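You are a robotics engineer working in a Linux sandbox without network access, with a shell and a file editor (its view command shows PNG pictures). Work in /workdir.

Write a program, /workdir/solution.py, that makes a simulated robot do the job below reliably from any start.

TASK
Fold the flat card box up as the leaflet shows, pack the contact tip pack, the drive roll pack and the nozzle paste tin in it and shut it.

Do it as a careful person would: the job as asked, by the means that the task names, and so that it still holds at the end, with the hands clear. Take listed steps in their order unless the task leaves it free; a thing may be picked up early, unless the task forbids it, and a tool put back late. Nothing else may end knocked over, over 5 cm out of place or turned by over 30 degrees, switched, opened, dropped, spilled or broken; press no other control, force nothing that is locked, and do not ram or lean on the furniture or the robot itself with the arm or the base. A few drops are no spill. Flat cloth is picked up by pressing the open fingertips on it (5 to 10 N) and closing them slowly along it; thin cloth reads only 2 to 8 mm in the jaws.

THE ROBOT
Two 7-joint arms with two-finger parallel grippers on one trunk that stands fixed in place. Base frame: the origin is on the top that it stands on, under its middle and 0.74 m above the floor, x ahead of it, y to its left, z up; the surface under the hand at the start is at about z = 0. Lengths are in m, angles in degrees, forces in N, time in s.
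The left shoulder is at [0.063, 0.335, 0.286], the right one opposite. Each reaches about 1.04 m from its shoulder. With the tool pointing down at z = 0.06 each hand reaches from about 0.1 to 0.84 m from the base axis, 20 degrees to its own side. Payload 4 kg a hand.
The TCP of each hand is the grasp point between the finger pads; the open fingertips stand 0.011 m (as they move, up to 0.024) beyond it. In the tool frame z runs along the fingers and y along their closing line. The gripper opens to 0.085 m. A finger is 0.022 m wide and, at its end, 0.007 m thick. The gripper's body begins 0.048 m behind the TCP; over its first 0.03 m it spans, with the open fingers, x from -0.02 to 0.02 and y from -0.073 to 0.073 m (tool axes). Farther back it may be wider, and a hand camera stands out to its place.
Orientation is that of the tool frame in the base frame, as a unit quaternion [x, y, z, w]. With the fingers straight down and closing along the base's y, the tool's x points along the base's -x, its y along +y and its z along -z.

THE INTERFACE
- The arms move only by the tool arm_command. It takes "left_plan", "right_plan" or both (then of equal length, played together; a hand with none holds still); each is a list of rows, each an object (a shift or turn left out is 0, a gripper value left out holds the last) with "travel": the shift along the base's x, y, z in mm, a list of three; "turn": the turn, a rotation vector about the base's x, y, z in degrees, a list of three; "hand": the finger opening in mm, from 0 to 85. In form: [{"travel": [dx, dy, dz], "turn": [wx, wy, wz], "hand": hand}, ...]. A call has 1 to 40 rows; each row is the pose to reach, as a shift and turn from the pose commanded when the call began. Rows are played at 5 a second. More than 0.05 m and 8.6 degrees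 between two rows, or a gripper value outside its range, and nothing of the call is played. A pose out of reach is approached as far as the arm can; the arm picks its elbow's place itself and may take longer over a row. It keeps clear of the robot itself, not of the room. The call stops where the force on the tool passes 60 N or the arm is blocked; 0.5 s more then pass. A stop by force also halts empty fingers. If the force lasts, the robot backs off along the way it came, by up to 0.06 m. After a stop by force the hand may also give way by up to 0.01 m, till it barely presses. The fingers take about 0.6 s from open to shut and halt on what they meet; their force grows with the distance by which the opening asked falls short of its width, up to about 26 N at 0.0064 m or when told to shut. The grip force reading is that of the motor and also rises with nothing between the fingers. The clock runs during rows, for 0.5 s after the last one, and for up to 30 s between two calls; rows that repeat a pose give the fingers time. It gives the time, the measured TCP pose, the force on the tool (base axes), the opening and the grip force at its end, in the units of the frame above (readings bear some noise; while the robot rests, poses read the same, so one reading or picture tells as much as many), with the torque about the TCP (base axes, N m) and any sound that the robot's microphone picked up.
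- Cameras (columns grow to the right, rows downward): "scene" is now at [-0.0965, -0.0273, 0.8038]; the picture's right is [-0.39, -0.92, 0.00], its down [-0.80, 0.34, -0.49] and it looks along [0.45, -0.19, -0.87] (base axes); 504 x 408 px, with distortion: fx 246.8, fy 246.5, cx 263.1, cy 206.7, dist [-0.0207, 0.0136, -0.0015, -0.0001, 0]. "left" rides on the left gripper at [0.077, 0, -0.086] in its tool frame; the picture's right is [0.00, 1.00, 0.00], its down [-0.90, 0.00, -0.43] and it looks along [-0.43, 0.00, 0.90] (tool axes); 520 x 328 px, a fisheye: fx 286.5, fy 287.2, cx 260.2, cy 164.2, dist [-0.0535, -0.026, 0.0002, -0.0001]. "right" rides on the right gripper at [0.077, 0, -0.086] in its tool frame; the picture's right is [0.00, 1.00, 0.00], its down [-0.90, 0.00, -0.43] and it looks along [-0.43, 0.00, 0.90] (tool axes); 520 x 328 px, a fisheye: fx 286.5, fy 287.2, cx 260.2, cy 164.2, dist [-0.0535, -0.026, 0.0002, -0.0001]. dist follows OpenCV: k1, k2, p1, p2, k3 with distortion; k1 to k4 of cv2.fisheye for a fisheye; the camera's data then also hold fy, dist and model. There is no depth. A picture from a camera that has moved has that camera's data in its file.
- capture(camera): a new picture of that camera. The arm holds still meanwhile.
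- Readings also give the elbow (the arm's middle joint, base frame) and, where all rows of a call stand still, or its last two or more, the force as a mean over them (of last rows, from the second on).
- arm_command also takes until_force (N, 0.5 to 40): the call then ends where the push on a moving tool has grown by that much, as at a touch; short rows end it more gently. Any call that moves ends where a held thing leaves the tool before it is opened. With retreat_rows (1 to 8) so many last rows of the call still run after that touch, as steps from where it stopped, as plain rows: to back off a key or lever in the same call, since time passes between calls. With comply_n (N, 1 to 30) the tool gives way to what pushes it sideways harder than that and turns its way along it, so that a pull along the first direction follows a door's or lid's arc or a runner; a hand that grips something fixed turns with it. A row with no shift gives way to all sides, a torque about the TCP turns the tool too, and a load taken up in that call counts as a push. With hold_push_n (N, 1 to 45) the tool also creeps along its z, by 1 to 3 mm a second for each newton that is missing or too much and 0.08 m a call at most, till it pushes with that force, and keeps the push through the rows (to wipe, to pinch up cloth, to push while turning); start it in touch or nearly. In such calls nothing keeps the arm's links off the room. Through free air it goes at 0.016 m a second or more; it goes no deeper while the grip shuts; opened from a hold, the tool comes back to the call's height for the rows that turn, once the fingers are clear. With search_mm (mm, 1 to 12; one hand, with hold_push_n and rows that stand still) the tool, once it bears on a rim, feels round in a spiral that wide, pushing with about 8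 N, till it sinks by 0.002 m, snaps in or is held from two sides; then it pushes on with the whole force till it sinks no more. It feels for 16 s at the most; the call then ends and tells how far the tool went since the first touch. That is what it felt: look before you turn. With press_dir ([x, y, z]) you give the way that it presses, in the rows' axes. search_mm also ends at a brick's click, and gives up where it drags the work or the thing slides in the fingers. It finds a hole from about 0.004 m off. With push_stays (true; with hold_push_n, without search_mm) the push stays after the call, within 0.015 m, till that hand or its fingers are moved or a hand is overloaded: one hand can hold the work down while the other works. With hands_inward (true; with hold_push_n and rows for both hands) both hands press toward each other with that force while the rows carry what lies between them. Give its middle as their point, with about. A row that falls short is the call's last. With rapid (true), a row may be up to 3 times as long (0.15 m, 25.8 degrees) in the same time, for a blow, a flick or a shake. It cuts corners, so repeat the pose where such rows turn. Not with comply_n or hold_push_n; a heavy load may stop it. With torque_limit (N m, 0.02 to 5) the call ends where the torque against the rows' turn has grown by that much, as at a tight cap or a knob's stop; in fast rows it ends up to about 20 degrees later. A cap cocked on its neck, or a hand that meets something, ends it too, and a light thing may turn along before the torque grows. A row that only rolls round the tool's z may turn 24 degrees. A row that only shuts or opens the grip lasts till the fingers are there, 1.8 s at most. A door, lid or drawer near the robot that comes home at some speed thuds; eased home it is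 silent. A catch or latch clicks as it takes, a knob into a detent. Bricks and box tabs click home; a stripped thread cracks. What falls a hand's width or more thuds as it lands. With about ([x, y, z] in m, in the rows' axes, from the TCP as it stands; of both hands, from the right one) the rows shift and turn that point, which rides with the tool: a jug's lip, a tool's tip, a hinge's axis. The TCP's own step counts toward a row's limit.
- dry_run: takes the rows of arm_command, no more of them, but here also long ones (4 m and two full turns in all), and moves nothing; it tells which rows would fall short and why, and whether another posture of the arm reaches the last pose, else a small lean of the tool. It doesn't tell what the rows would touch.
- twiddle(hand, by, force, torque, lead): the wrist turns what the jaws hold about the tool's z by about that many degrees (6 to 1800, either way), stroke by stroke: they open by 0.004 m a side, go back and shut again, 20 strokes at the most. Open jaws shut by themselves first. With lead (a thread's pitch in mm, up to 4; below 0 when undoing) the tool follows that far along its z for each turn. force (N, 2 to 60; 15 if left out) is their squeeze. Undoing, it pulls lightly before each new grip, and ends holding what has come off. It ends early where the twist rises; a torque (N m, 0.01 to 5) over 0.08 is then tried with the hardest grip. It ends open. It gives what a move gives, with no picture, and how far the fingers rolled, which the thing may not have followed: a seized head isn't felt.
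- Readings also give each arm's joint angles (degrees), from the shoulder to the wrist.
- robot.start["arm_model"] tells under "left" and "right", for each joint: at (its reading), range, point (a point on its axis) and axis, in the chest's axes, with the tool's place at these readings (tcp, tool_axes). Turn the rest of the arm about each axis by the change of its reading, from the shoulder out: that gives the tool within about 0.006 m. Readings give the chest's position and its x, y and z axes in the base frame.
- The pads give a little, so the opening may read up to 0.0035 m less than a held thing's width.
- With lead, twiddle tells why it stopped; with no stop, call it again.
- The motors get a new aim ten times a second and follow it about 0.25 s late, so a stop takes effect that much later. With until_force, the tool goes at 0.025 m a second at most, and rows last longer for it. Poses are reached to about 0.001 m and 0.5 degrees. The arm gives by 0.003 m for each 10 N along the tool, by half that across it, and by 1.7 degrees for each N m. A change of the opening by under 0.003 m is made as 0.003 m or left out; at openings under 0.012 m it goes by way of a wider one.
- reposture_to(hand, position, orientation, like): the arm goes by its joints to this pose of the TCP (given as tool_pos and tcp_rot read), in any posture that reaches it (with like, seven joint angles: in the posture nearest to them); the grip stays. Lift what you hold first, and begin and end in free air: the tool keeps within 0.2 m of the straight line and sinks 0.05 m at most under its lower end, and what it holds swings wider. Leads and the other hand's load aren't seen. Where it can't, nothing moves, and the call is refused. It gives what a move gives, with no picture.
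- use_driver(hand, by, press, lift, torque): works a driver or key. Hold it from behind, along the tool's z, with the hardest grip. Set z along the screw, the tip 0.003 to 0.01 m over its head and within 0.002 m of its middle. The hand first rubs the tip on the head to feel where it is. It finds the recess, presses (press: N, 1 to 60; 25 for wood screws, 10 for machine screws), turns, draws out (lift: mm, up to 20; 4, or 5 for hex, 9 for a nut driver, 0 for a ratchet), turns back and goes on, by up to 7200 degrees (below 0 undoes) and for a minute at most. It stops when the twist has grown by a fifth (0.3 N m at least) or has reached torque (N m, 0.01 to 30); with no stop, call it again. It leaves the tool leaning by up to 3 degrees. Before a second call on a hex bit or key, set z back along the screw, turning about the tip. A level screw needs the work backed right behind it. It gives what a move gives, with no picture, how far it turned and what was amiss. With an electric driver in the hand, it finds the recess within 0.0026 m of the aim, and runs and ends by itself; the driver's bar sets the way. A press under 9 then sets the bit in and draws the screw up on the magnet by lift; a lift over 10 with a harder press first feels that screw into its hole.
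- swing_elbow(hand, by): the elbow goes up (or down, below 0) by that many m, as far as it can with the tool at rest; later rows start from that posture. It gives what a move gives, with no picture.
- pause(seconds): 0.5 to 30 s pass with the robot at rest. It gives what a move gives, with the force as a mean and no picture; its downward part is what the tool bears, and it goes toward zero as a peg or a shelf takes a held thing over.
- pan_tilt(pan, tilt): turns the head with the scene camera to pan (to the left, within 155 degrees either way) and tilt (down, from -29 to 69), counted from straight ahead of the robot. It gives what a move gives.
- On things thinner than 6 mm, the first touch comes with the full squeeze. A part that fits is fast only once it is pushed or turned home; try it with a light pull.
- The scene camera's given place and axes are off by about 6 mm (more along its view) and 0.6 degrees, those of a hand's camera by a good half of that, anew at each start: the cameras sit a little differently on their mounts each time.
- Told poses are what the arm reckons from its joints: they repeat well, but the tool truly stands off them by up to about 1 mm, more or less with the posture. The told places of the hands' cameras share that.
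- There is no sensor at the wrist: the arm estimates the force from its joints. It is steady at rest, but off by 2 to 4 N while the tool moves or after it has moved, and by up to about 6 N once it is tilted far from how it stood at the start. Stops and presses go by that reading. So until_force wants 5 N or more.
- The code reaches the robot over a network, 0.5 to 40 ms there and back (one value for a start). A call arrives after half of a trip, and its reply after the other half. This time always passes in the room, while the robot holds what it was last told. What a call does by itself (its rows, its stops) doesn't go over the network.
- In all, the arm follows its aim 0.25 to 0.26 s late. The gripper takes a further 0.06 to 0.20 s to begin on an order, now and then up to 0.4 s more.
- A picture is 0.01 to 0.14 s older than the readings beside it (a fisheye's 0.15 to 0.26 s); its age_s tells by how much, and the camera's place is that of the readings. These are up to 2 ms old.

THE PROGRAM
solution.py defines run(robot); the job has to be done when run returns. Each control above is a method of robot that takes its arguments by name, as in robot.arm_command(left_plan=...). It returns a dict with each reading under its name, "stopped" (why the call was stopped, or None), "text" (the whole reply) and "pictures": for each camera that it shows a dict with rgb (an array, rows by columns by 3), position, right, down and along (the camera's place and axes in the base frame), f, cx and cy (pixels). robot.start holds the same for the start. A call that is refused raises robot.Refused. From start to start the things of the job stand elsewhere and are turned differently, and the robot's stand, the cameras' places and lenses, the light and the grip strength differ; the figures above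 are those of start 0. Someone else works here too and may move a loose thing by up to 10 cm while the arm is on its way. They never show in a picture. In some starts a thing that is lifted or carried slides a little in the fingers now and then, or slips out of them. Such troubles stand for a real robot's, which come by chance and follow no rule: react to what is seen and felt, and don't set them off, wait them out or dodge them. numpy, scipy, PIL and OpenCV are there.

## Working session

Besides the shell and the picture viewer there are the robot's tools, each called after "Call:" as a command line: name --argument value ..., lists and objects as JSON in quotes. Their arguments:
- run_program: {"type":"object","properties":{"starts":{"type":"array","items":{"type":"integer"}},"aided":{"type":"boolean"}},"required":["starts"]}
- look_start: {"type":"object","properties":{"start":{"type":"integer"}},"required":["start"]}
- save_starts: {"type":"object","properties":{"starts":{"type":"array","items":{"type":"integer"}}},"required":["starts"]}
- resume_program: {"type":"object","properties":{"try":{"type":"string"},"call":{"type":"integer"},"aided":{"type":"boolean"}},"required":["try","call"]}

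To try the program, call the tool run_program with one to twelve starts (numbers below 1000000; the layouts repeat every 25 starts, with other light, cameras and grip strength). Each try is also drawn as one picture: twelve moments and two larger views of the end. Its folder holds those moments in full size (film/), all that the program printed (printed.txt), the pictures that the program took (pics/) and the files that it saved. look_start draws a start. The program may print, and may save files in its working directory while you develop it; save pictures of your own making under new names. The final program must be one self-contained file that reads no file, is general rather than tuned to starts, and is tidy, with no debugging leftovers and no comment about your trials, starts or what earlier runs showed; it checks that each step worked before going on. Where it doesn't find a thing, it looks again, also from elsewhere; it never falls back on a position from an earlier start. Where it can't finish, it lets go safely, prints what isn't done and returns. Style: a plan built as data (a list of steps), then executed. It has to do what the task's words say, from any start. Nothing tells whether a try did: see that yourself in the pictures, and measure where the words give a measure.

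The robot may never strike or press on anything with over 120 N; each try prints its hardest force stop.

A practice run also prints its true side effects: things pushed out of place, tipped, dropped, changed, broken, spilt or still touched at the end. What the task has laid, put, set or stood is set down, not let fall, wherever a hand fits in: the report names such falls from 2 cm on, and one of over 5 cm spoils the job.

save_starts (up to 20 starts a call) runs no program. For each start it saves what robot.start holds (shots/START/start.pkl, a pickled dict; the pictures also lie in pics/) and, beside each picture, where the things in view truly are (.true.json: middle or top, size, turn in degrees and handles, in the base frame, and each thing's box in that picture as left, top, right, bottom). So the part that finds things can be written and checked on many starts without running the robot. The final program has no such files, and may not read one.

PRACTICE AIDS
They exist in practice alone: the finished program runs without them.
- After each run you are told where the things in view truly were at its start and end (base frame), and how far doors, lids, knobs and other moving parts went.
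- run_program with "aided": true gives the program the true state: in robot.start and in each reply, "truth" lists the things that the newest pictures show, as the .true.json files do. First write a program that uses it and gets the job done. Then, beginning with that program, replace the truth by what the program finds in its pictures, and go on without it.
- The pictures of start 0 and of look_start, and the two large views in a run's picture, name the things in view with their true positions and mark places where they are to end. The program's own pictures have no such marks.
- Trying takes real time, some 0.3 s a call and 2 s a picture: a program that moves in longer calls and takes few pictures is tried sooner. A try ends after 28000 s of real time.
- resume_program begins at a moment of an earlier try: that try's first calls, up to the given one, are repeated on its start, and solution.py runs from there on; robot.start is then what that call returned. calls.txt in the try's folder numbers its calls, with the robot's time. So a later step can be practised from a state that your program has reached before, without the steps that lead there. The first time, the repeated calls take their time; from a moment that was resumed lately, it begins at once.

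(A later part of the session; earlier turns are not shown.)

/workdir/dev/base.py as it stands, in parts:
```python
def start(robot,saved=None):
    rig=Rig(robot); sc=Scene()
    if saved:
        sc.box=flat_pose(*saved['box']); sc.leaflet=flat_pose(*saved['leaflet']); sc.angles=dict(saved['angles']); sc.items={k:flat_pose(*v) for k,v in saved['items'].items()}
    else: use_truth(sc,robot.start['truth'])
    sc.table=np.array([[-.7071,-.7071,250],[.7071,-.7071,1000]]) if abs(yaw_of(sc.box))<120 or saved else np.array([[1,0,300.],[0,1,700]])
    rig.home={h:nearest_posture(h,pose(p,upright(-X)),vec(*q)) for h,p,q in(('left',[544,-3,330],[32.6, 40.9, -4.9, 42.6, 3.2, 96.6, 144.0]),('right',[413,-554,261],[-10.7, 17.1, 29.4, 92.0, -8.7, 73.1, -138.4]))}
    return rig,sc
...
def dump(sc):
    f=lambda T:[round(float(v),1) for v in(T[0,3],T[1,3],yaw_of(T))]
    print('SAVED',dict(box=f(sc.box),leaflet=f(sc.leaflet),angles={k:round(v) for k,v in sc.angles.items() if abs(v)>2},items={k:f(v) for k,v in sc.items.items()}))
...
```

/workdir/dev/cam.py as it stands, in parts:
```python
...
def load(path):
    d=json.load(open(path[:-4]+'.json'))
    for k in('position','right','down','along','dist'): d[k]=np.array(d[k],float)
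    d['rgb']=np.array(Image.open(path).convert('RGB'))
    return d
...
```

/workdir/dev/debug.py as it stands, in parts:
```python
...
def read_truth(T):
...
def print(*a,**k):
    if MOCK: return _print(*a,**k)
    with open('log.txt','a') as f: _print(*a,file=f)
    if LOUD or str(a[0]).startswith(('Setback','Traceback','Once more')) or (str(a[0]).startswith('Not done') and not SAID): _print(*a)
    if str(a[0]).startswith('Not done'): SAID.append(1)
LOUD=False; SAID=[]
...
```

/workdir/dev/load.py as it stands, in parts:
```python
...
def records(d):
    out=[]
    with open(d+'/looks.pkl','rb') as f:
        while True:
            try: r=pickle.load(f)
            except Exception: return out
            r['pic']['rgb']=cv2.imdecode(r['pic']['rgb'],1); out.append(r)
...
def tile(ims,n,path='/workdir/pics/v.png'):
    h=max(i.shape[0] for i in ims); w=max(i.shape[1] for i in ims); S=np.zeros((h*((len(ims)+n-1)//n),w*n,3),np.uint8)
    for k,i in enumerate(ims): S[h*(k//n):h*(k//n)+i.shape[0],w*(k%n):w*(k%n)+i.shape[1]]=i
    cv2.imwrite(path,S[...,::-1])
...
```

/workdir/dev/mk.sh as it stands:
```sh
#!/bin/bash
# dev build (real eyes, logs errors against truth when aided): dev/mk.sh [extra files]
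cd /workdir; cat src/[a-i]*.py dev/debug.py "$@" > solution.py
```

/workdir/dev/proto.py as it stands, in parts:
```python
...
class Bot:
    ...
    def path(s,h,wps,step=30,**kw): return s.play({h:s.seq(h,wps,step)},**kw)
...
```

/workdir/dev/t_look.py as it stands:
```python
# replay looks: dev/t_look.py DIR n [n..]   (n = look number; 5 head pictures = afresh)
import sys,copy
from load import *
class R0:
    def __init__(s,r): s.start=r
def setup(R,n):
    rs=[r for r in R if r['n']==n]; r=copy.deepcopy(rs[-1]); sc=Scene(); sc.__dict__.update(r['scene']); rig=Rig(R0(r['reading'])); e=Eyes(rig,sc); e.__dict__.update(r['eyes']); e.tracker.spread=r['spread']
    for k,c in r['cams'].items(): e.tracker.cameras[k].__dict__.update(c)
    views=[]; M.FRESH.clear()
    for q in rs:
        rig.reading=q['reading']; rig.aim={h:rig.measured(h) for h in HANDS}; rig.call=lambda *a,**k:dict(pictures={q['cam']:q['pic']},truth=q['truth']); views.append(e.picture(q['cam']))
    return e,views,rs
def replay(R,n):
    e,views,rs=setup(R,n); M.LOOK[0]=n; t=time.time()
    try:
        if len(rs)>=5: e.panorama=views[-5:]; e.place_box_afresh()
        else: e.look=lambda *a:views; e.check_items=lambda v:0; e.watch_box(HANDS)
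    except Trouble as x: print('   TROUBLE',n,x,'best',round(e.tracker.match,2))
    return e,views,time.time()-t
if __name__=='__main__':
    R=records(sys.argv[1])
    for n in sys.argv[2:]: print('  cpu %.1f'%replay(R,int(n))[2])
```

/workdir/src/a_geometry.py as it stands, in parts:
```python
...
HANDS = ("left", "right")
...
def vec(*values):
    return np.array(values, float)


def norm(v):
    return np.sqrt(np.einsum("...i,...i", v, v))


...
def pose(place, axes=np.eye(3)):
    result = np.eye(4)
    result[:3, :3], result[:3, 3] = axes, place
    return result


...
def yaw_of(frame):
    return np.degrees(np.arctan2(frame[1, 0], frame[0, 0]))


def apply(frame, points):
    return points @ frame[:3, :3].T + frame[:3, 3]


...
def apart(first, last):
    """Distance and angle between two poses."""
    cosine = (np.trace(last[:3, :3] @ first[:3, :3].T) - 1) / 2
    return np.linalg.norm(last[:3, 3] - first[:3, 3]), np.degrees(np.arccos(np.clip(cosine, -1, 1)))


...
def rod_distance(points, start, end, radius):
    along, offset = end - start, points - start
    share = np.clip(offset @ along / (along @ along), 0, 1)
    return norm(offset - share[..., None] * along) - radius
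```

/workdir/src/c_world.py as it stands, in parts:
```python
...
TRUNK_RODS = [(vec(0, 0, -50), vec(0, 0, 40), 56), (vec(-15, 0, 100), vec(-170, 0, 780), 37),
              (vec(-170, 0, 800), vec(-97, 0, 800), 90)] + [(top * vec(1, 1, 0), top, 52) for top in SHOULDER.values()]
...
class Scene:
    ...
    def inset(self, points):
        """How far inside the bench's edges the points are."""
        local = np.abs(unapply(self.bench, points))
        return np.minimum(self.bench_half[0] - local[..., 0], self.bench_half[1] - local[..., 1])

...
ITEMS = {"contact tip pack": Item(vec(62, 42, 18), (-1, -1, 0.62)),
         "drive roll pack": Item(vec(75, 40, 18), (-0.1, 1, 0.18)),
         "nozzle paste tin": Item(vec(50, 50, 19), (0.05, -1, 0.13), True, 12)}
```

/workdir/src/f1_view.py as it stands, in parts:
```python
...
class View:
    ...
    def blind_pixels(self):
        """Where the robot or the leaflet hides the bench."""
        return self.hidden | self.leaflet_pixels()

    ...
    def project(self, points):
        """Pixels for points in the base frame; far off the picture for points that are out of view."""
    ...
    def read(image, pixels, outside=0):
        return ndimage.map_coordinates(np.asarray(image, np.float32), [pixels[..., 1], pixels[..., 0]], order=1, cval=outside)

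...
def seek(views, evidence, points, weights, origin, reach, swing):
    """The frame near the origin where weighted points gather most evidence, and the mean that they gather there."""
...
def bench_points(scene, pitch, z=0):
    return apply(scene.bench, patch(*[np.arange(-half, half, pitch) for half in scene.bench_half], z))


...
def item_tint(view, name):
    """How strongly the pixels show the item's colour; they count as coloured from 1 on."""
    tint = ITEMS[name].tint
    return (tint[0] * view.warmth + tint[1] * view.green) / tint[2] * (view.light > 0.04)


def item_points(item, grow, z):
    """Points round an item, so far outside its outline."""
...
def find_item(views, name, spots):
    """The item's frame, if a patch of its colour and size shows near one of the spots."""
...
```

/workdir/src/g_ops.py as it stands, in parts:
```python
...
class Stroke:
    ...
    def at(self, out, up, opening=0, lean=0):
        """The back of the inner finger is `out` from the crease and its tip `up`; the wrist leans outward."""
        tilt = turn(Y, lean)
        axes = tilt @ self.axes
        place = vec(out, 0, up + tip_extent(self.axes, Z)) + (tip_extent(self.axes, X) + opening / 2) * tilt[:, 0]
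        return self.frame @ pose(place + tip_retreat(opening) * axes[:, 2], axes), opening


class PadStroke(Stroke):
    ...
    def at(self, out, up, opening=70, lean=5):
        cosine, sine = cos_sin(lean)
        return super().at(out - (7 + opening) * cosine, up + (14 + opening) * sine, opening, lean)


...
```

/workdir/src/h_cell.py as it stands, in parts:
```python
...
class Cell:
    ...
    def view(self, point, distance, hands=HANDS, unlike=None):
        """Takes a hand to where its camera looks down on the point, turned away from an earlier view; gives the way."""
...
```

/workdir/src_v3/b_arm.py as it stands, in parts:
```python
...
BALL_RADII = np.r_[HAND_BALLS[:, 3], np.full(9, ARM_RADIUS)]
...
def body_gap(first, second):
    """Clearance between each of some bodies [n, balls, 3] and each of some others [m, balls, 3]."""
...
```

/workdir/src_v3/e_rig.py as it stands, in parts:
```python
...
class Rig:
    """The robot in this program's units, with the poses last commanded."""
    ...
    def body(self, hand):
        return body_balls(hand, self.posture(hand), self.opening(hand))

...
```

View /workdir/pics/v.png

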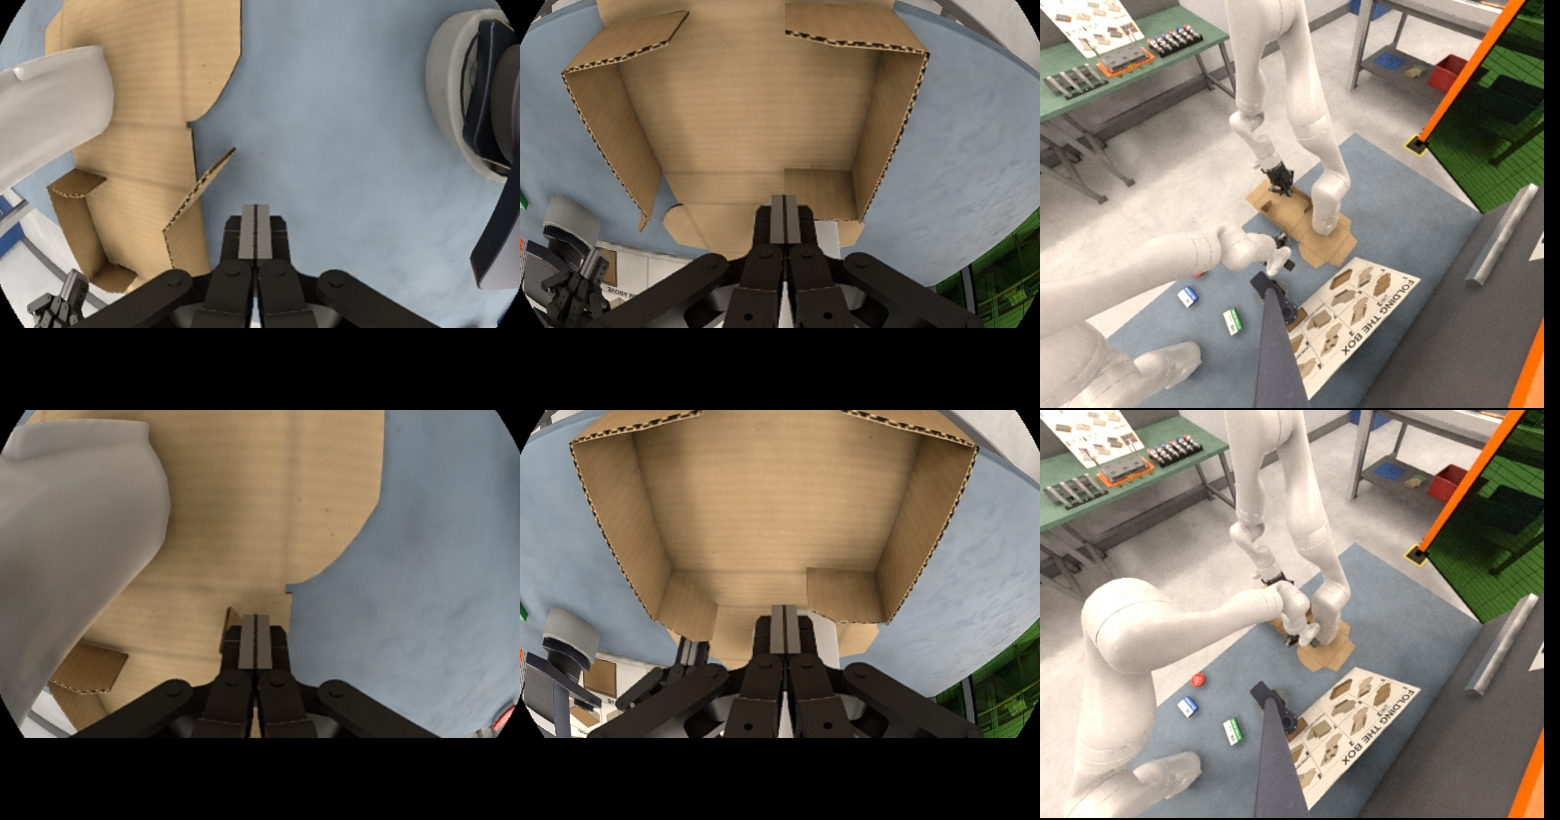

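```bash
cd /workdir; cat > dev/p.py <<'E'
def _run(robot):
    global LOUD,RIG; LOUD=True
    rig=RIG=Rig(robot); print(robot.start['text'][-700:])
    for h in HANDS: print(h,rig.aim[h][:3,3],rig.aim[h][:3,2],rig.reading[h+'_joint angles'],rig.reading[h+'_elbow'])
    print('gap',body_gap(rig.body('left')[None],rig.body('right')[None]))
    b=rig.body('left'); print('rods',[(rod_distance(b,*r)-BALL_RADII).round().min() for r in TRUNK_RODS], (rod_distance(b,*TRUNK_RODS[-1])-BALL_RADII).round())
    for d in [(0,0,60),(0,30,60),(30,30,60),(0,30,0),(30,0,0),(0,-15,0)]:
        r=robot.dry_run(left_plan=[{'travel':list(np.array(d)*k/3)} for k in(1,2,3)]); print(d,r['text'][:420])
E
dev/mk.sh dev/p.py
```

```text
(no output)
```

Call:
resume_program --try "095_start10234" --call 309 --aided true

```text
start 10234: the program ran to its end; ended at 460 s after 6 calls; force stops 0; side effects: spares box right back ear is still touched; picture: runs/096_start10234/film.png
truly, at the start (base frame, m): flat card box middle [0.184, -0.057, 0.002], turned -174.0 degrees; contact tip pack middle [0.215, 0.224, 0.009], turned -176.0 degrees; flat card box inside top [0.184, -0.059, 0.003], turned -174.0 degrees; drive roll pack middle [0.036, 0.155, 0.009], turned 165.0 degrees; nozzle paste tin middle [0.269, 0.147, 0.01], turned -27.0 degrees; flat card box left side middle [0.297, -0.045, 0.002], turned to -0.0 degrees (shut 90.0, open 0.0); flat card box left front ear middle [0.285, 0.057, 0.002], turned to -0.0 degrees (shut 90.0, open 0.0); flat card box left back ear middle [0.308, -0.147, 0.002], turned to 0.0 degrees (shut 90.0, open 0.0); flat card box front wall middle [0.173, 0.045, 0.002], turned to -0.0 degrees (shut 90.0, open 0.0); flat card box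 back wall middle [0.195, -0.16, 0.002], turned to -0.0 degrees (shut 90.0, open 0.0); flat card box left lid wing middle [0.308, -0.249, 0.002], turned to 0.0 degrees (shut 90.0, open 0.0); flat card box wall top middle [0.17, 0.075, 0.002], turned to -0.0 degrees (shut 90.0, open 0.0); flat card box inner wall middle [0.167, 0.104, 0.002], turned to -0.0 degrees (shut 90.0, open 0.0); flat card box lid middle [0.206, -0.257, 0.002], turned to 0.0 degrees (shut 90.0, open 0.0)
truly, at the end (base frame, m): flat card box middle [0.238, -0.292, 0.002], turned 94.0 degrees; contact tip pack middle [0.215, 0.224, 0.009], turned -176.0 degrees; flat card box inside top [0.236, -0.292, 0.003], turned 94.0 degrees; drive roll pack middle [0.036, 0.155, 0.009], turned 165.0 degrees; nozzle paste tin middle [0.269, 0.147, 0.01], turned -27.0 degrees; flat card box right back ear middle [0.136, -0.229, 0.029], turned to 35.2 degrees (shut 90.0, open 0.0); flat card box back wall middle [0.135, -0.3, 0.002], turned to -0.0 degrees (shut 90.0, open 0.0); flat card box right lid wing middle [0.027, -0.205, 0.002], turned to 0.1 degrees (shut 90.0, open 0.0); flat card box left side middle [0.244, -0.378, 0.028], turned to 91.3 degrees (shut 90.0, open 0.0); flat card box left back ear middle [0.171, -0.354, 0.027], turned to 92.8 degrees (shut 90.0, open 0.0); flat card box lid middle [0.037, -0.307, 0.002], turned to 0.0 degrees (shut 90.0, open 0.0); flat card box right side middle [0.232, -0.205, 0.028], turned to 87.1 degrees (shut 90.0, open 0.0); flat card box left front ear middle [0.314, -0.343, 0.027], turned to 92.0 degrees (shut 90.0, open 0.0); flat card box right front ear middle [0.306, -0.228, 0.03], turned to 92.1 degrees (shut 90.0, open 0.0); flat card box front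 wall middle [0.341, -0.285, 0.002], turned to -0.0 degrees (shut 90.0, open 0.0); flat card box wall top middle [0.371, -0.282, 0.002], turned to -0.0 degrees (shut 90.0, open 0.0)
truly, parts that move: flat card box left side turns from 90 (shut) to 0 (open) degrees: -0 at the start, -0 to 159.3 on the way, 91.3 at the end; flat card box left front ear turns from 90 (shut) to 0 (open) degrees: -0 at the start, -72.9 to 172 on the way, 92 at the end; flat card box left back ear turns from 90 (shut) to 0 (open) degrees: 0 at the start, -72.8 to 172 on the way, 92.8 at the end; flat card box front wall turns from 90 (shut) to 0 (open) degrees: -0 at the start, -0 to 0.2 on the way, -0 at the end; flat card box back wall turns from 90 (shut) to 0 (open) degrees: -0 at the start, -0.1 to 0.3 on the way, -0 at the end; flat card box left lid wing turns from 90 (shut) to 0 (open) degrees: 0 at the start, 0 to 0 on the way, 0 at the end; flat card box wall top turns from 90 (shut) to 0 (open) degrees: -0 at the start, -0 to -0 on the way, -0 at the end; flat card box inner wall turns from 90 (shut) to 0 (open) degrees: -0 at the start, -0 to -0 on the way, -0 at the end
.7, -0.8, 0.5]
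left_torque: [0.17, -0.1, -0.19]
left_gripper_width: 0.0
left_finger_force: 26.0
left_joint angles: [81.7, 47.1, -6.1, 84.5, 6.7, 44.9, 83.9]
left_elbow: [0.11, 0.0261, 0.5729]
right_tool_pos: [0.2304, -0.2983, 0.1015]
right_tcp_rot: [0.973, 0.049, -0.224, 0.011]
right_contact_force: [1.8, -1.2, -1.2]
right_torque: [0.12, 0.31, -0.11]
right_gripper_width: 0.0
right_finger_force: 26.2
right_joint angles: [7.6, 25.2, -0.6, 130.6, -1.2, 50.1, -1.5]
right_elbow: [0.238, -0.3119, 0.6669]
right joints allow a turn about the tool's z of: [190.0, -280.0]
chest position: [0.0, -0.0001, 0.2861]
chest axes: [[1.0, 0.0, 0.0], [0.0, 1.0, 0.0], [0.0, 0.0, 1.0]]
head pan, tilt: [-45.0, 63.7]
left [ 106.3 -233.2   33.5] [ 0.  -0.1 -1. ] [81.7, 47.1, -6.1, 84.5, 6.7, 44.9, 83.9] [0.11, 0.0261, 0.5729]
right [ 220.  -299.3   79.9] [-0.4 -0.  -0.9] [7.6, 25.2, -0.6, 130.6, -1.2, 50.1, -1.5] [0.238, -0.3119, 0.6669]
gap [[16.7]]
rods [np.float64(146.0), np.float64(124.0), np.float64(162.0), np.float64(37.0), np.float64(-2.0)] [ 43.  42.  30.   4.   9.  49.  48.  51.  72.  64.  36.  22.  61.  26.  -2.  46.  19.  21.  26.  44. 109. 170. 232. 295. 357. 371. 396. 426. 466.]
(0, 0, 60) left hand would fall short: row 1, 2, 3 (row 1: the arm would meet the other arm; short by 0.02 m and 0.0 degrees; no clear posture reaches the last pose from here; it does with the tool turned by [-15.0, -2.0, 0.0] degrees about the base axes)
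(0, 30, 60) every row is in reach
(30, 30, 60) every row is in reach
(0, 30, 0) every row is in reach
(30, 0, 0) left hand would fall short: row 1, 2, 3 (row 1: the arm would meet the other arm; short by 0.01 m and 0.0 degrees; another posture of the arm reaches the last pose)
(0, -15, 0) left hand would fall short: row 1, 2, 3 (row 1: the arm would meet the other arm; short by 0.005 m and 0.0 degrees; no clear posture reaches the last pose from here; it does with the tool turned by [-15.0, -2.0, 0.0] degrees about the base axes)
```

```bash
cd /workdir; grep -n -i "wing" runs/094_start125/log.txt | cut -c1-210 | tail -32; sed -n 1,128p src/g_ops.py
```

```text
122:  peek upright Rwing=0 back=90 flap=-22 lid=22 [ 0.   3.7 34.9] [  3.7  -1.7 -10.7]
130:choice fold the lid's left wing 0.82 right [-141.  200.    3.] [ 0.  -0.2 -1. ] hold [  0.  185.   10.1] [ 0.   0.6 -0.8]
133:  look 47 t826 1x1 m0.98 sd1.0 err [ 0.9 -0.4] 0.0 Lwing 30(29) c8
135:  look 48 t848 1x1 m0.94 sd1.0 err [ 0.  -0.5] -0.2 Lwing 91(92) c33
136:Done: fold the lid's left wing 847.7 cpu 48
140:choice fold the lid's right wing 0.85 right [141. 200.   3.] [ 0.  0. -1.] hold [-25.  185.    7.8] [ 0.3  0.3 -0.9]
143:  look 52 t908 1x1 m0.98 sd1.0 err [-0.  -0.3] 0.4 Rwing 34(33) c-58?
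145:  look 53 t932 1x1 m0.98 sd0.9 err [0.1 0.3] -0.0 Rwing 102(102) c18
146:Done: fold the lid's right wing 931.7 cpu 53
182:  peek lifted Lwing=92 Rwing=102 back=55 flap=70 lid=31 [-0.3  2.   9.4] [-1.2 -0.5 -2.1]
183:  peek slid Lwing=92 Rwing=102 back=55 flap=70 lid=29 [-0.5  2.1  9.5] [0.1 0.5 2.1]
184:  peek swung Lwing=92 Rwing=102 back=90 flap=70 lid=40 [-0.5  2.1  9.4] [-0.6 -2.4  0.5]
185:  peek over Lwing=92 Rwing=102 back=90 flap=70 lid=53 [-0.5  2.4  9.4] [-0.6 -1.9  0.1]
186:  peek tucked Lwing=92 Rwing=102 back=90 flap=102 lid=63 [1.6 1.9 1.1] [-1.   0.9  2.2]
187:  peek in Lwing=92 Rwing=102 back=90 flap=106 lid=79 [ 1.6  2.  -1.8] [-0.5 -0.6  7.6]
188:  peek let go Lwing=92 Rwing=102 back=90 flap=96 lid=82 [ 0.2 -1.2 -0.5] [1.7 0.5 3.3]
189:  peek home Lwing=92 Rwing=102 back=90 flap=88 lid=92 [ 0.8 -1.8 -0.6] [0.2 0.8 4.5]
# ---------------------------------------------------------------- ways to work on the box

def crease_frame(name, slide=0):
    """On the table under a crease of the flat blank, with x toward the panel's free edge."""
    panel = PANELS[name]
    along = np.cross(Z, panel.out)
    return pose(panel.hinge * vec(1, 1, 0) + slide * along, np.column_stack([panel.out, along, Z]))


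def tip_extent(axes, direction):
    """Half the extent of the shut fingertips in a direction."""
    return 11 * abs(axes[:, 0] @ direction) + 7 * abs(axes[:, 1] @ direction)


def stances(camera_sides, leans=(0, -12, 12, -24, 24)):
    """Hand axes for work on a crease along y, each with its cost."""
    return [(upright(side, Y, lean), abs(lean) / 160) for side in camera_sides for lean in leans]


def raised_blocks(states):
    """The blocks of all panels that stand off the table in any of the states."""
    blocks = {frame.round().tobytes(): (frame, half)
              for angles in states for frame, half in panel_blocks(angles) if frame[2, 2] < 0.99}
    return list(blocks.values())


def clear_ways(ways, poses, blocks, margin):
    """Those of the ways whose poses [way, pose, 4, 4] keep the hand clear of the blocks."""
    balls, room = hand_balls(poses, np.array([[way.opening] for way in ways], float)), np.full(len(ways), np.inf)
    for block in blocks:
        room = np.minimum(room, (block_distance(balls, *block) - HAND_BALLS[:, 3]).min((1, 2)))
    return [way for way, clear in zip(ways, room > margin) if clear]


def holding_ways(xs, ys, states, leans=(12, 26, 40)):
    """Ways to press the card down with shut fingers, clear of the panels in all of the states."""
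    ways = []
    for lean, bearing, spin in product(leans, range(0, 360, 45), range(0, 360, 90)):
        axes = upright(turn(Z, bearing + spin) @ X, turn(Z, bearing) @ X, lean)
        for x, y in product(xs, ys):
            down = pose([x, y, CARD + tip_extent(axes, Z)], axes)
            ways.append(Way(np.array([shifted(down, 75 * Z), down]), cost=lean / 300))
    poses = np.array([[shifted(way.poses[1], rise * Z) for rise in (0, 30)] for way in ways])
    return clear_ways(ways, poses, raised_blocks(states), 5)


def viewing_ways(point, nearest):
    """Ways to aim a hand's camera at a point from well above."""
    ways = []
    for (lean, bearing), spin, distance in product(
            [(0, 0), *product((20, 40, 60), range(0, 360, 45))], range(0, 360, 30), (nearest, nearest + 120)):
        axes = upright(turn(Z, spin) @ X, turn(Z, bearing) @ X, lean)
        sight = axes @ LENS_AXIS
        place = point - distance * sight - axes @ LENS_PLACE
        if place[2] > 130:
            ways.append(Way(pose(place, axes)[None], 85, 1 + sight[2] + (distance - nearest) / 900))
    return ways


def lifting_ways(name, length, slides, keys, opening=0):
    ways = []
    for slide, (axes, cost) in product(slides, stances((Y, -Y))):
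        frame = crease_frame(name, slide)
        poses = [frame @ pose([out, 0, up], turn(Y, sum(lean)) @ axes)
                 for out, up, *lean in [(length + 14, 80), (length + 14, 3)] + keys]
        ways.append(Way(np.array(poses), opening, cost + abs(slide) / 600, {"frame": frame, "axes": axes}))
    return ways


class Stroke:
    """Poses of the working hand in the plane across a crease."""

    def __init__(self, way, box):
        self.frame, self.axes = box @ way.detail["frame"], way.detail["axes"]
        self.out = self.frame[:3, 0]

    def at(self, out, up, opening=0, lean=0):
        """The back of the inner finger is `out` from the crease and its tip `up`; the wrist leans outward."""
        tilt = turn(Y, lean)
        axes = tilt @ self.axes
        place = vec(out, 0, up + tip_extent(self.axes, Z)) + (tip_extent(self.axes, X) + opening / 2) * tilt[:, 0]
        return self.frame @ pose(place + tip_retreat(opening) * axes[:, 2], axes), opening


class PadStroke(Stroke):
    """The same for the pad of the outer finger; the hand leans so that the inner finger clears flat card."""

    def at(self, out, up, opening=70, lean=5):
        cosine, sine = cos_sin(lean)
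        return super().at(out - (7 + opening) * cosine, up + (14 + opening) * sine, opening, lean)


def arc(stroke, centre, radius, angles):
    cosine, sine = cos_sin(angles)
    return [stroke.at(out, up) for out, up in zip(centre[0] + radius * cosine, centre[1] + radius * sine)]


def tip_up(rig, hand, stroke, crease, length, first, last):
    """Lifts a panel from one angle to another by friction on its edge, so that it stays ajar for a finger to get behind."""
    edge, height = vec(crease, 0) + length * np.array(cos_sin(first))
    rig.move(hand, stroke.at(edge + 7, 8))
    table = rig.bear(hand, stroke.at(edge + 7, 0)[0], -4 * Z, 6)
    stroke.frame = shifted(stroke.frame, table[:3, 3] - stroke.at(edge + 7, 0)[0][:3, 3])
    rig.move(hand, rig.loaded(hand, stroke.at(edge + 1, 0)[0], -2 * stroke.out - 2 * Z), step=4)
    caught = rig.bear(hand, stroke.at(edge, 0)[0], -15 * stroke.out - 3 * Z, 9)
    off = (caught - stroke.at(edge, 0)[0])[:3, 3] @ stroke.out
    angles, centre = first + (last - first) * np.linspace(0, 1, 18) ** 1.3, (crease + min(off, -1.5), -height)
    radials = [cosine * stroke.out + sine * Z for cosine, sine in zip(*cos_sin(angles))]
    rig.move(hand, *[rig.loaded(hand, point, -np.interp(a, (20, 55), (15, 10)) * radial)
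                     for (point, _), a, radial in zip(arc(stroke, centre, length, angles), angles, radials)], step=14)
    log('   tip up',round(first),'off',round(off,1),'table',round(stroke.frame[2,3],1),'top force',round(rig.force(hand)@radials[-1],1))
    rig.move(hand, *arc(stroke, centre, length + vec(3, 8, 10), first + (last - first) * vec(.9, .65, .4)), step=14)
    rig.move(hand, stroke.at(crease + length + 14, 40), stroke.at(crease + length + 14, 80))


def fold_over(rig, hand, stroke, length, angle, dwell):
    """Sweeps a panel that stands ajar far past upright and holds it there, so that it springs back to upright."""
    def on_face(a):
        cosine, sine = cos_sin(a)
        return stroke.at((length - 14) * cosine + 1.5 * sine, 1.5 + (length - 14) * sine - 1.5 * cosine)

    rig.move(hand, stroke.at(length + 9, 25), stroke.at(length + 7, 2.5), step=15)
    rig.move(hand, *arc(stroke, (0, -11), length - 1.5, np.arange(18, 86, 8)), *map(on_face, np.linspace(92, angle, 8)), step=8)
    rig.insist(hand)
    rig.wait(dwell)
    log('   overfold',rig.force(hand),(rig.measured(hand)-on_face(angle)[0])[:3,3]@stroke.frame[:3,:3])
    rig.move(hand, *map(on_face, np.linspace(angle, 80, 5)[1:]), stroke.at(22, 32), stroke.at(22, 80))
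```

```bash
cd /workdir; sed -n 126,147p runs/094_start125/log.txt | cut -c1-200; for d in runs/094_start* runs/084_start*; do echo -n "$(basename $d) "; grep -B0 -A1 "overfold" $d/log.txt | grep -v "^--" | paste - - | grep wing | sed -E 's/.*overfold (\[[^]]*\]) (\[[^]]*\]).*([LR]wing [0-9]+\([0-9]+\)).*/\2 \3/' | tr '\n' ' '; echo; done
```

```text
  look 44 t770 1x1 m0.96 sd1.0 err [-0.3 -0.5] -0.3
   overfold [ 2.5 -1.4 -0.1] [ 0.1  0.4 -0.1]
  look 45 t791 1x1 m0.95 sd1.0 err [ 0.4 -0.1] 0.4 flap 68(70) c19
Done: fold the lid's flap 791.3 cpu 45
choice fold the lid's left wing 0.82 right [-141.  200.    3.] [ 0.  -0.2 -1. ] hold [  0.  185.   10.1] [ 0.   0.6 -0.8]
  look 46 t804 1x1 m0.96 sd0.9 err [0.2 0.1] 0.5
   tip up 0 off -3.0 table -0.7 top force 7.2
  look 47 t826 1x1 m0.98 sd1.0 err [ 0.9 -0.4] 0.0 Lwing 30(29) c8
   overfold [-0.3  0.4  4.9] [-0.7 -0.2 -0.8]
  look 48 t848 1x1 m0.94 sd1.0 err [ 0.  -0.5] -0.2 Lwing 91(92) c33
Done: fold the lid's left wing 847.7 cpu 48
slide left 0.92 [-44.  22.] 18 pinch
  look 49 t858 1x1 m0.96 sd1.0 err [-0.4 -0.8] -0.2
  look 50 t868 1x1 m0.96 sd1.1 err [-0.4 -0.9] -0.3
choice fold the lid's right wing 0.85 right [141. 200.   3.] [ 0.  0. -1.] hold [-25.  185.    7.8] [ 0.3  0.3 -0.9]
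  look 51 t886 1x1 m0.98 sd0.9 err [-0.2 -0.7] -0.4
   tip up 0 off 0.7 table -0.5 top force 3.3
  look 52 t908 1x1 m0.98 sd1.0 err [-0.  -0.3] 0.4 Rwing 34(33) c-58?
   overfold [-7.2 -4.4 24.1] [-0.5  0.9  2.4]
  look 53 t932 1x1 m0.98 sd0.9 err [0.1 0.3] -0.0 Rwing 102(102) c18
Done: fold the lid's right wing 931.7 cpu 53
choice pack the contact tip pack 0.71 right [ 632.2 -455.4    7.5] [ 0.4  0.1 -0.9]
094_start125 [-0.7 -0.2 -0.8] Lwing 91(92) [-0.5  0.9  2.4] Rwing 102(102) 
094_start126 [ 0.5  0.3 -0.1] Lwing 92(92) [-0.3 -0.2 -0.9] Rwing 92(93) 
094_start127 [-0.4 -0.5 -0.3] Lwing 92(93) [ 0.2  0.5 -0.1] Rwing 93(93) 
094_start128 [-0.7 -0.4 -0.2] Lwing 93(92) [-0.6  0.2 -0.1] Rwing 93(92) 
094_start129 [-0.4 -0.   0. ] Lwing 91(93) [-0.4 -0.1  0. ] Rwing 93(93) 
094_start130 [-0.6 -0.3 -0.3] Lwing 94(93) [-0.8 -0.1 -0.3] Rwing 93(93) 
094_start133 [-1.1  0.  -0.1] Lwing 93(93) [-0.9  0.2 -0.1] Rwing 93(94) 
094_start134 [ 0.9  0.4 -0.9] Lwing 92(93) [-0.9  0.1  0. ] Rwing 91(93) 
094_start136 [-0.5 -0.4  0.4] Lwing 93(92) [-0.   0.3 -1. ] Rwing 94(94) 
094_start137 [-0.5  0.   0.2] Rwing 93(93) [ 0.1 -0.  -0.8] Lwing 93(93) 
094_start140 [-0.3  0.   0.2] Lwing 92(92) [-0.7 -0.2 -0.5] Rwing 94(94) 
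094_start143 [-0.6  0.2 -0.3] Rwing 93(92) [-0.8 -0.2  0.2] Lwing 94(92) 
084_start100 [-0.6 -0.4  0.3] Lwing 93(93) [ 0.   0.7 -0.7] Rwing 93(93) 
084_start106 [-0.9 -0.3 -0.7] Lwing 93(93) [-0.5  0.3  0.3] Rwing 92(92) 
084_start107 [-1.  -0.4 -0.1] Lwing 93(93) [-0.5  0.7 -0.5] Rwing 93(92) 
084_start110 [-0.7 -0.3 -0.3] Lwing 94(94) [0.3 0.4 0.1] Rwing 92(92) 
084_start113 [-1.  -0.1 -0.6] Lwing 93(94) [-0.4  0.2 -0.3] Rwing 91(92) 
084_start114 [-0.6  0.2 -0.5] Lwing 95(93) [-0.7 -0.2 -0.3] Rwing 92(93) 
084_start117 [ 0.4  0.4 -0.3] Rwing 92(92) [-0.7 -0.4 -0.3] Lwing 93(93) 
084_start119 [-0.8  0.2 -0.4] Rwing 93(93) [-0.7 -0.3 -0.7] Lwing 93(93) 
084_start120 [-0.2  0.2 -0.2] Rwing 92(92) [ 0.1 -0.1  0.3] Lwing 90(92) 
084_start121 [-0.8 -0.5  0.1] Lwing 94(94) [ 0.4  0.4 -0.5] Rwing 93(93) 
084_start122 [ 0.1  0.6 -0.1] Rwing 93(92) [-0.3 -0.1  0.4] Lwing 92(92) 
084_start123 [-0.9 -0.4 -0.1] Lwing 92(93) [ 0.2  0.7 -0.6] Rwing 93(93) 
```

```bash
cd /workdir; export OMP_NUM_THREADS=1 OPENBLAS_NUM_THREADS=1; cd dev; python3 - <<'E'
from load import *
R=records('../runs/094_start125')
tile([r['pic']['rgb'] for r in R if r['n'] in (52,53)][:6],3)
for r in R:
    if r['n']==52: print([ (t['name'],t['centre']) for t in r['truth'] if 'centre' in t and ('lid' in t['name'] or t['name']=='flat card box')]); break
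E
cat cb.py | head -20; python3 cb.py ../runs/094_start125 908 932 right | cut -c1-170
```

```text
[('flat card box', [0.277, -0.274, 0.002]), ('flat card box right lid wing', [0.334, -0.487, 0.042]), ('flat card box left lid wing', [0.467, -0.366, 0.05]), ('flat card box lid', [0.408, -0.422, 0.03]), ('flat card box lid flap', [0.454, -0.473, 0.074])]
# contact log in the true box frame: dev/cb.py DIR t0 t1 [hand]
import sys,json,pickle
from load import *
d,t0,t1=sys.argv[1],float(sys.argv[2]),float(sys.argv[3]); hs=sys.argv[4:] or['left','right']
B=[]
with open(d+'/looks.pkl','rb') as f:
    while True:
        try: r=pickle.load(f)
        except Exception: break
        T=read_truth(r['truth'])
        if 'box' in T: B.append((r['reading']['clock'],T['box']))
box=[b for t,b in B if t<=t0+.1][-1] if any(t<=t0+.1 for t,b in B) else B[0][1]
print('box',box[:2,3],round(yaw_of(box)))
R=box[:3,:3]
for l in open(d+'/contact.txt'):
    r=json.loads(l)
    if t0<=r['t']<=t1 and r['h'] in hs:
        a,m=np.array(r['aim']),np.array(r['m']); print(r['t'],r['h'][0],'m',unapply(box,m[:3,3]),'aim-m',(a[:3,3]-m[:3,3])@R,'rot',np.degrees(Rotation.from_matrix(a[:3,:3]@m[:3,:3].T).as_rotvec())@R,'F',np.array(r['F'])@R,'w',round(r['w']*1000,1),(r['stop'] or '')[:30])
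box [ 277. -274.] -139
909.9 r m [145.2 198.6  79.7] aim-m [ 0.2 -0.1  0.3] rot [0.  0.  0.2] F [ 0.7 -1.3 -0.2] w 0.0 
911.9 r m [145.2 198.4  80.2] aim-m [ 0.2  0.  -0.2] rot [0.  0.  0.2] F [ 0.7 -1.2 -0.2] w 0.0 
912.8 r m [145.2 198.4  80.1] aim-m [ 0.2  0.  -0.1] rot [0.  0.  0.2] F [ 0.8 -1.2 -0.1] w 0.0 
914.5 r m [139.4 200.    2.8] aim-m [ 0.2  0.7 -0.3] rot [ 0.1  0.  -0.2] F [ 0.6 -1.8  0.4] w 0.0 
918.7 r m [ 60.  201.1  16.3] aim-m [-1.2 -1.  -3.3] rot [-0.4  0.2  0.1] F [ 4.7 -1.2  6.3] w 0.0 
919.4 r m [ 59.5 201.   16. ] aim-m [-1.9 -2.  -6.3] rot [-0.5  0.2  0.1] F [ 7.5 -1.2 12.1] w 0.0 
920.2 r m [ 59.1 201.4  15.6] aim-m [-2.2 -3.3 -8.9] rot [-1.   0.2  0.2] F [ 9.  -1.7 20. ] w 0.0 
921.0 r m [ 58.9 201.3  15.5] aim-m [ -2.3  -4.5 -11.4] rot [-1.1  0.1  0.2] F [ 9.7 -1.2 24.3] w 0.0 
926.5 r m [ 58.3 201.   15.4] aim-m [ -1.7  -4.2 -11.3] rot [-1.1  0.1  0.2] F [ 8.3 -1.4 24.1] w 0.0 
928.6 r m [109.7 200.7  80.4] aim-m [-0.1 -0.2 -0.4] rot [-0.1 -0.  -0.1] F [-2.6 -1.  -0.3] w 0.0 
930.7 r m [109.7 200.5  79.9] aim-m [-0.1 -0.1  0.1] rot [ 0.1  0.1 -0.1] F [-2.6 -1.  -0.3] w 0.0 
931.7 r m [109.8 200.6  79.9] aim-m [-0.2 -0.2  0.1] rot [ 0.1  0.1 -0.1] F [-2.6 -1.  -0.3] w 0.0 
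```

View /workdir/pics/v.png

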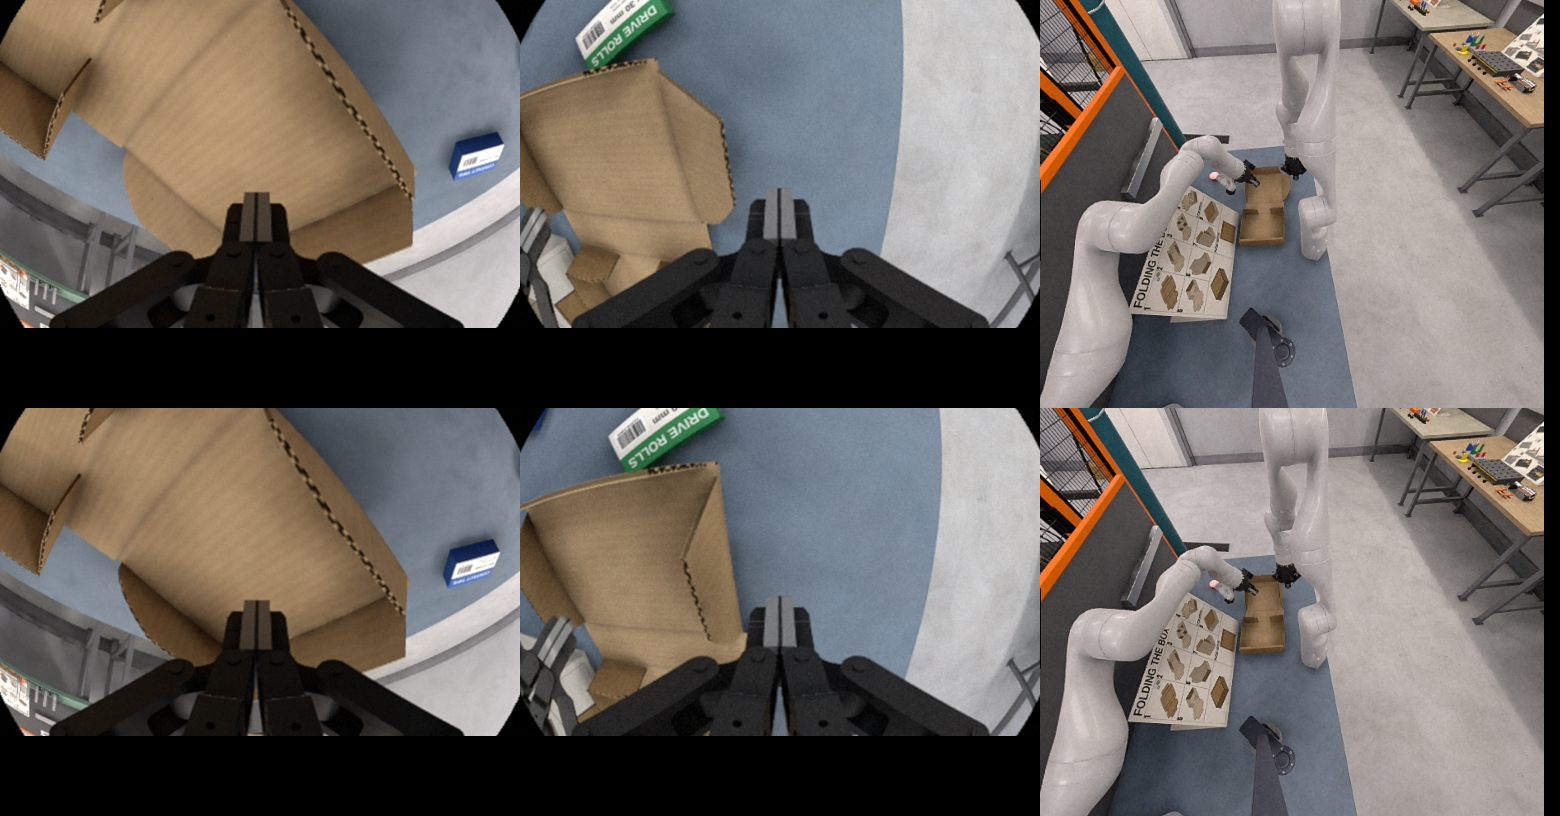

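```bash
cd /workdir; export OMP_NUM_THREADS=1 OPENBLAS_NUM_THREADS=1; cat > dev/t_find.py <<'E'
# regression of find_item on recorded looks: dev/t_find.py DIR...
import sys; sys.path.insert(0,'/workdir/dev')
from t_look import *
from itertools import groupby
def find2(views, name, spots, mode):
    item = ITEMS[name]
    blind = [view.blind_pixels() for view in views]
    colours = [(item_tint(view, name) > 1) & ~mask for view, mask in zip(views, blind)]
    votes = sum(view.at(ndimage.uniform_filter(colour * 1.0, 5), spots) for view, colour in zip(views, colours))
    if votes.max() < 0.15:
        return None
    start = np.median(spots[(norm(spots - spots[votes.argmax()]) < 50) & (votes > 0.3 * votes.max())], 0)
    ranges = vec(*[norm(view.frame[:3, 3] - start) / max(view.at(~mask, start[None])[0], 0.01) for view, mask in zip(views, blind)])
    near = [k for k in np.argsort(ranges)[:2] if ranges[k] < 1.5 * ranges.min()]
    def ev(k):
        v=views[k]; other=v.table | v.card
        if mode>=1: other = other | np.any([item_tint(v, o) > 1 for o in ITEMS], 0)
        return ndimage.gaussian_filter(np.where(colours[k], 1, np.where(other, -1., 0.7 if mode==2 else 1)), 1.2) * ~blind[k]
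    evidence = [ev(k) for k in near]
    inside = np.vstack([item_points(item, grow, z) for grow, z in ((-2, item.size[2]), (-9, item.size[2]), (-2, item.bright_from + 2))])
    outside = np.vstack([item_points(item, 3, z) for z in (item.bright_from, item.size[2])])
    weights = np.r_[np.ones(len(inside)), np.full(len(outside), -0.5)]
    frame, score = seek([views[k] for k in near], evidence, np.vstack([inside, outside]), weights, pose(start * vec(1, 1, 0)), (28, 28), 90 * (not item.round))
    return frame if score > 0.2 * len(near) else None
out=[]
for d in sys.argv[2:]:
    R=records(d); want=[int(l.split()[1]) for l in open(d+'/log.txt') if l.startswith('  items')]; known={}
    for n,rs in groupby(R,lambda r:r['n']):
        rs=list(rs); known.update(read_truth(sum([r['truth'] for r in rs],[]))['items'])
        if n not in want: continue
        e,views,rs=setup(R,n)
        if e.scene.bench is None: 
            sc=[r for r in R if r['scene']['leaflet'] is not None][0]['scene']; e.scene.__dict__.update({k:sc[k] for k in('bench','bench_half','leaflet')})
        views=views[-5:] if n==0 else views[-2:]
        spots=bench_points(e.scene,8,14); spots=spots[e.scene.inset(spots)>25]
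        for name,T in known.items():
            rng=min(norm(v.frame[:3,3]-T[:3,3]) if v.at(~v.blind_pixels(),T[None,:3,3])[0]>.5 else 9999 for v in views)
            res=[]
            for f in [find_item(views,name,spots)]+[find2(views,name,spots,m) for m in range(3)]:
                res.append((np.nan,np.nan) if f is None else (apart(f,T)[0] if 0 else norm((f-T)[:2,3]),0 if ITEMS[name].round else abs((yaw_of(f)-yaw_of(T)+90)%180-90)))
            out.append((d,n,name,rng,res))
pickle.dump(out,open(sys.argv[1],'wb'))
E
(timeout 560 python3 dev/t_find.py /tmp/a.pkl runs/094_start* &  timeout 560 python3 dev/t_find.py /tmp/b.pkl runs/084_start*; wait); cat > /tmp/s.py <<'E'
import pickle,numpy as np
np.set_printoptions(precision=1,suppress=True,linewidth=170)
O=pickle.load(open('/tmp/a.pkl','rb'))+pickle.load(open('/tmp/b.pkl','rb'))
for lo,hi in((0,260),(260,520),(520,5000),(5000,1e5)):
    A=np.array([o[4] for o in O if lo<=o[3]<hi]); print(lo,hi,len(A))
    for m in range(A.shape[1]):
        a=A[:,m]; ok=~np.isnan(a[:,0]); a=a[ok]
        if len(a): print('  mode',m,'found',ok.sum(),'shift',np.percentile(a[:,0],(50,90,100)),'yaw',np.percentile(a[:,1],(50,90,100)),'bad',((a[:,0]>20)|(a[:,1]>20)).sum())
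E
python3 /tmp/s.py
```

```text
Traceback (most recent call last):
  File "/workdir/dev/t_find.py", line 39, in <module>
    for f in [find_item(views,name,spots)]+[find2(views,name,spots,m) for m in range(3)]:
              ~~~~~~~~~^^^^^^^^^^^^^^^^^^
  File "/workdir/src/f1_view.py", line 219, in find_item
    frame, score = seek([views[k] for k in near], evidence, np.vstack([inside, outside]), weights,
                   ~~~~^^^^^^^^^^^^^^^^^^^^^^^^^^^^^^^^^^^^^^^^^^^^^^^^^^^^^^^^^^^^^^^^^^^^^^^^^^^
  File "/workdir/src/f1_view.py", line 108, in seek
    scores = np.concatenate([sum(view.at(image, placed(part, points)) for view, image in zip(views, evidence)) @ weights
                             ~~~~~~~~~~~~~~~~~~~~~~~~~~~~~~~~~~~~~~~~~~~~~~~~~~~~~~~~~~~~~~~~~~~~~~~~~~~~~~~~~~^~~~~~~~~
ValueError: matmul: Input operand 0 does not have enough dimensions (has 0, gufunc core with signature (n?,k),(k,m?)->(n?,m?) requires 1)
Traceback (most recent call last):
  File "/tmp/s.py", line 3, in <module>
    O=pickle.load(open('/tmp/a.pkl','rb'))+pickle.load(open('/tmp/b.pkl','rb'))
                                                       ~~~~^^^^^^^^^^^^^^^^^^^
FileNotFoundError: [Errno 2] No such file or directory: '/tmp/b.pkl'
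```

```bash
cd /workdir; export OMP_NUM_THREADS=1 OPENBLAS_NUM_THREADS=1; sed -i 's/\[find_item(views,name,spots)\]/[old(views,name,spots)]/; s/^out=\[\]/def old(*a):\n    try: return find_item(*a)\n    except ValueError: return None\nout=[]/' dev/t_find.py; (timeout 560 python3 dev/t_find.py /tmp/b.pkl runs/084_start* & timeout 560 python3 dev/t_find.py /tmp/c.pkl runs/079_start* ; wait); sed -i "s#pickle.load(open('/tmp/b.pkl','rb'))#&+pickle.load(open('/tmp/c.pkl','rb'))#" /tmp/s.py; python3 /tmp/s.py
```

```text
0 260 157
  mode 0 found 157 shift [ 1.3  2.6 50.7] yaw [ 0.2  1.6 89.1] bad 3
  mode 1 found 157 shift [ 1.3  2.5 52.1] yaw [ 0.2  1.6 88.4] bad 2
  mode 2 found 157 shift [ 1.3  2.5 37.9] yaw [ 0.2  1.6 89.7] bad 1
  mode 3 found 157 shift [ 1.2  2.6 36.9] yaw [ 0.2  1.6 87.9] bad 1
260 520 70
  mode 0 found 58 shift [ 2.6  9.9 39.6] yaw [ 0.2 18.6 89.7] bad 6
  mode 1 found 58 shift [ 2.9 15.9 40.6] yaw [ 0.2 24.8 89.7] bad 8
  mode 2 found 57 shift [ 3.  14.4 25.1] yaw [ 0.2 21.8 88.9] bad 7
  mode 3 found 56 shift [ 2.8 16.4 26. ] yaw [ 0.2 10.  88.9] bad 7
520 5000 211
  mode 0 found 182 shift [  5.2  25.3 108.7] yaw [ 0.9 44.6 89.8] bad 29
  mode 1 found 181 shift [  5.3  24.9 108.7] yaw [ 0.9 30.7 89.8] bad 29
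  mode 2 found 181 shift [  5.1  19.  107.9] yaw [ 0.9  8.1 89.8] bad 21
  mode 3 found 168 shift [  5.3  17.9 107.9] yaw [ 0.8  4.9 89.8] bad 15
5000 100000.0 75
  mode 0 found 22 shift [   6.6  363.3 1217. ] yaw [ 1.6 31.  77.8] bad 9
  mode 1 found 23 shift [   6.2  360.4 1217. ] yaw [ 1.8 30.1 77.8] bad 9
  mode 2 found 21 shift [   6.2  379.3 1226.8] yaw [ 1.5 23.2 43.8] bad 7
  mode 3 found 16 shift [   4.2  300.1 1231.4] yaw [ 1.4 41.7 69.3] bad 5
```

```bash
cd /workdir; export OMP_NUM_THREADS=1 OPENBLAS_NUM_THREADS=1; cat > /tmp/v.py <<'E'
import sys; sys.path.insert(0,'/workdir/dev')
src=open('/workdir/dev/t_find.py').read().split('out=[]')[0]; exec(src)
O=sum([pickle.load(open(f'/tmp/{k}.pkl','rb')) for k in 'abc'],[])
bad=[o for o in O if (o[4][3][0]>20 or o[4][3][1]>20)]
ims=[]; last=None
for d,n,name,rng,res in bad:
    if d!=last: R=records(d); last=d
    e,views,rs=setup(R,n); known={}
    for r in R:
        if r['n']<=n: known.update(read_truth(r['truth'])['items'])
    if e.scene.bench is None:
        sc=[r for r in R if r['scene']['leaflet'] is not None][0]['scene']; e.scene.__dict__.update({k:sc[k] for k in('bench','bench_half','leaflet')})
    views=views[-5:] if n==0 else views[-2:]
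    spots=bench_points(e.scene,8,14); spots=spots[e.scene.inset(spots)>25]; f=find2(views,name,spots,2)
    v=min(views,key=lambda v:norm(v.frame[:3,3]-f[:3,3])/max(v.at(~v.blind_pixels(),f[None,:3,3]+9*Z)[0],.01))
    c=v.project(f[None,:3,3]+9*Z)[0]; Rr=int(np.clip(90*270/norm(v.frame[:3,3]-f[:3,3]),20,90)); k=220/(2*Rr)
    rgb=v.rgb.copy(); rgb[v.blind_pixels()]*=.6
    im=cv2.warpAffine(rgb.astype(np.uint8),np.array([[k,0,110-k*c[0]],[0,k,110-k*c[1]]]),(220,220),flags=cv2.INTER_CUBIC)
    for F,col in((f,(255,0,0)),(known[name],(255,255,0))):
        for u,w in v.project(apply(F,item_points(ITEMS[name],0,18))): cv2.circle(im,(int((u-c[0])*k+110),int((w-c[1])*k+110)),1,col,-1)
    cv2.putText(im,f'{d[5:8]}/{d[-3:]} {n} {name[:3]} {rng:.0f}',(2,12),0,.45,(255,0,255)); ims.append(im)
tile(ims,7)
E
python3 /tmp/v.py
```

```text
(no output)
```

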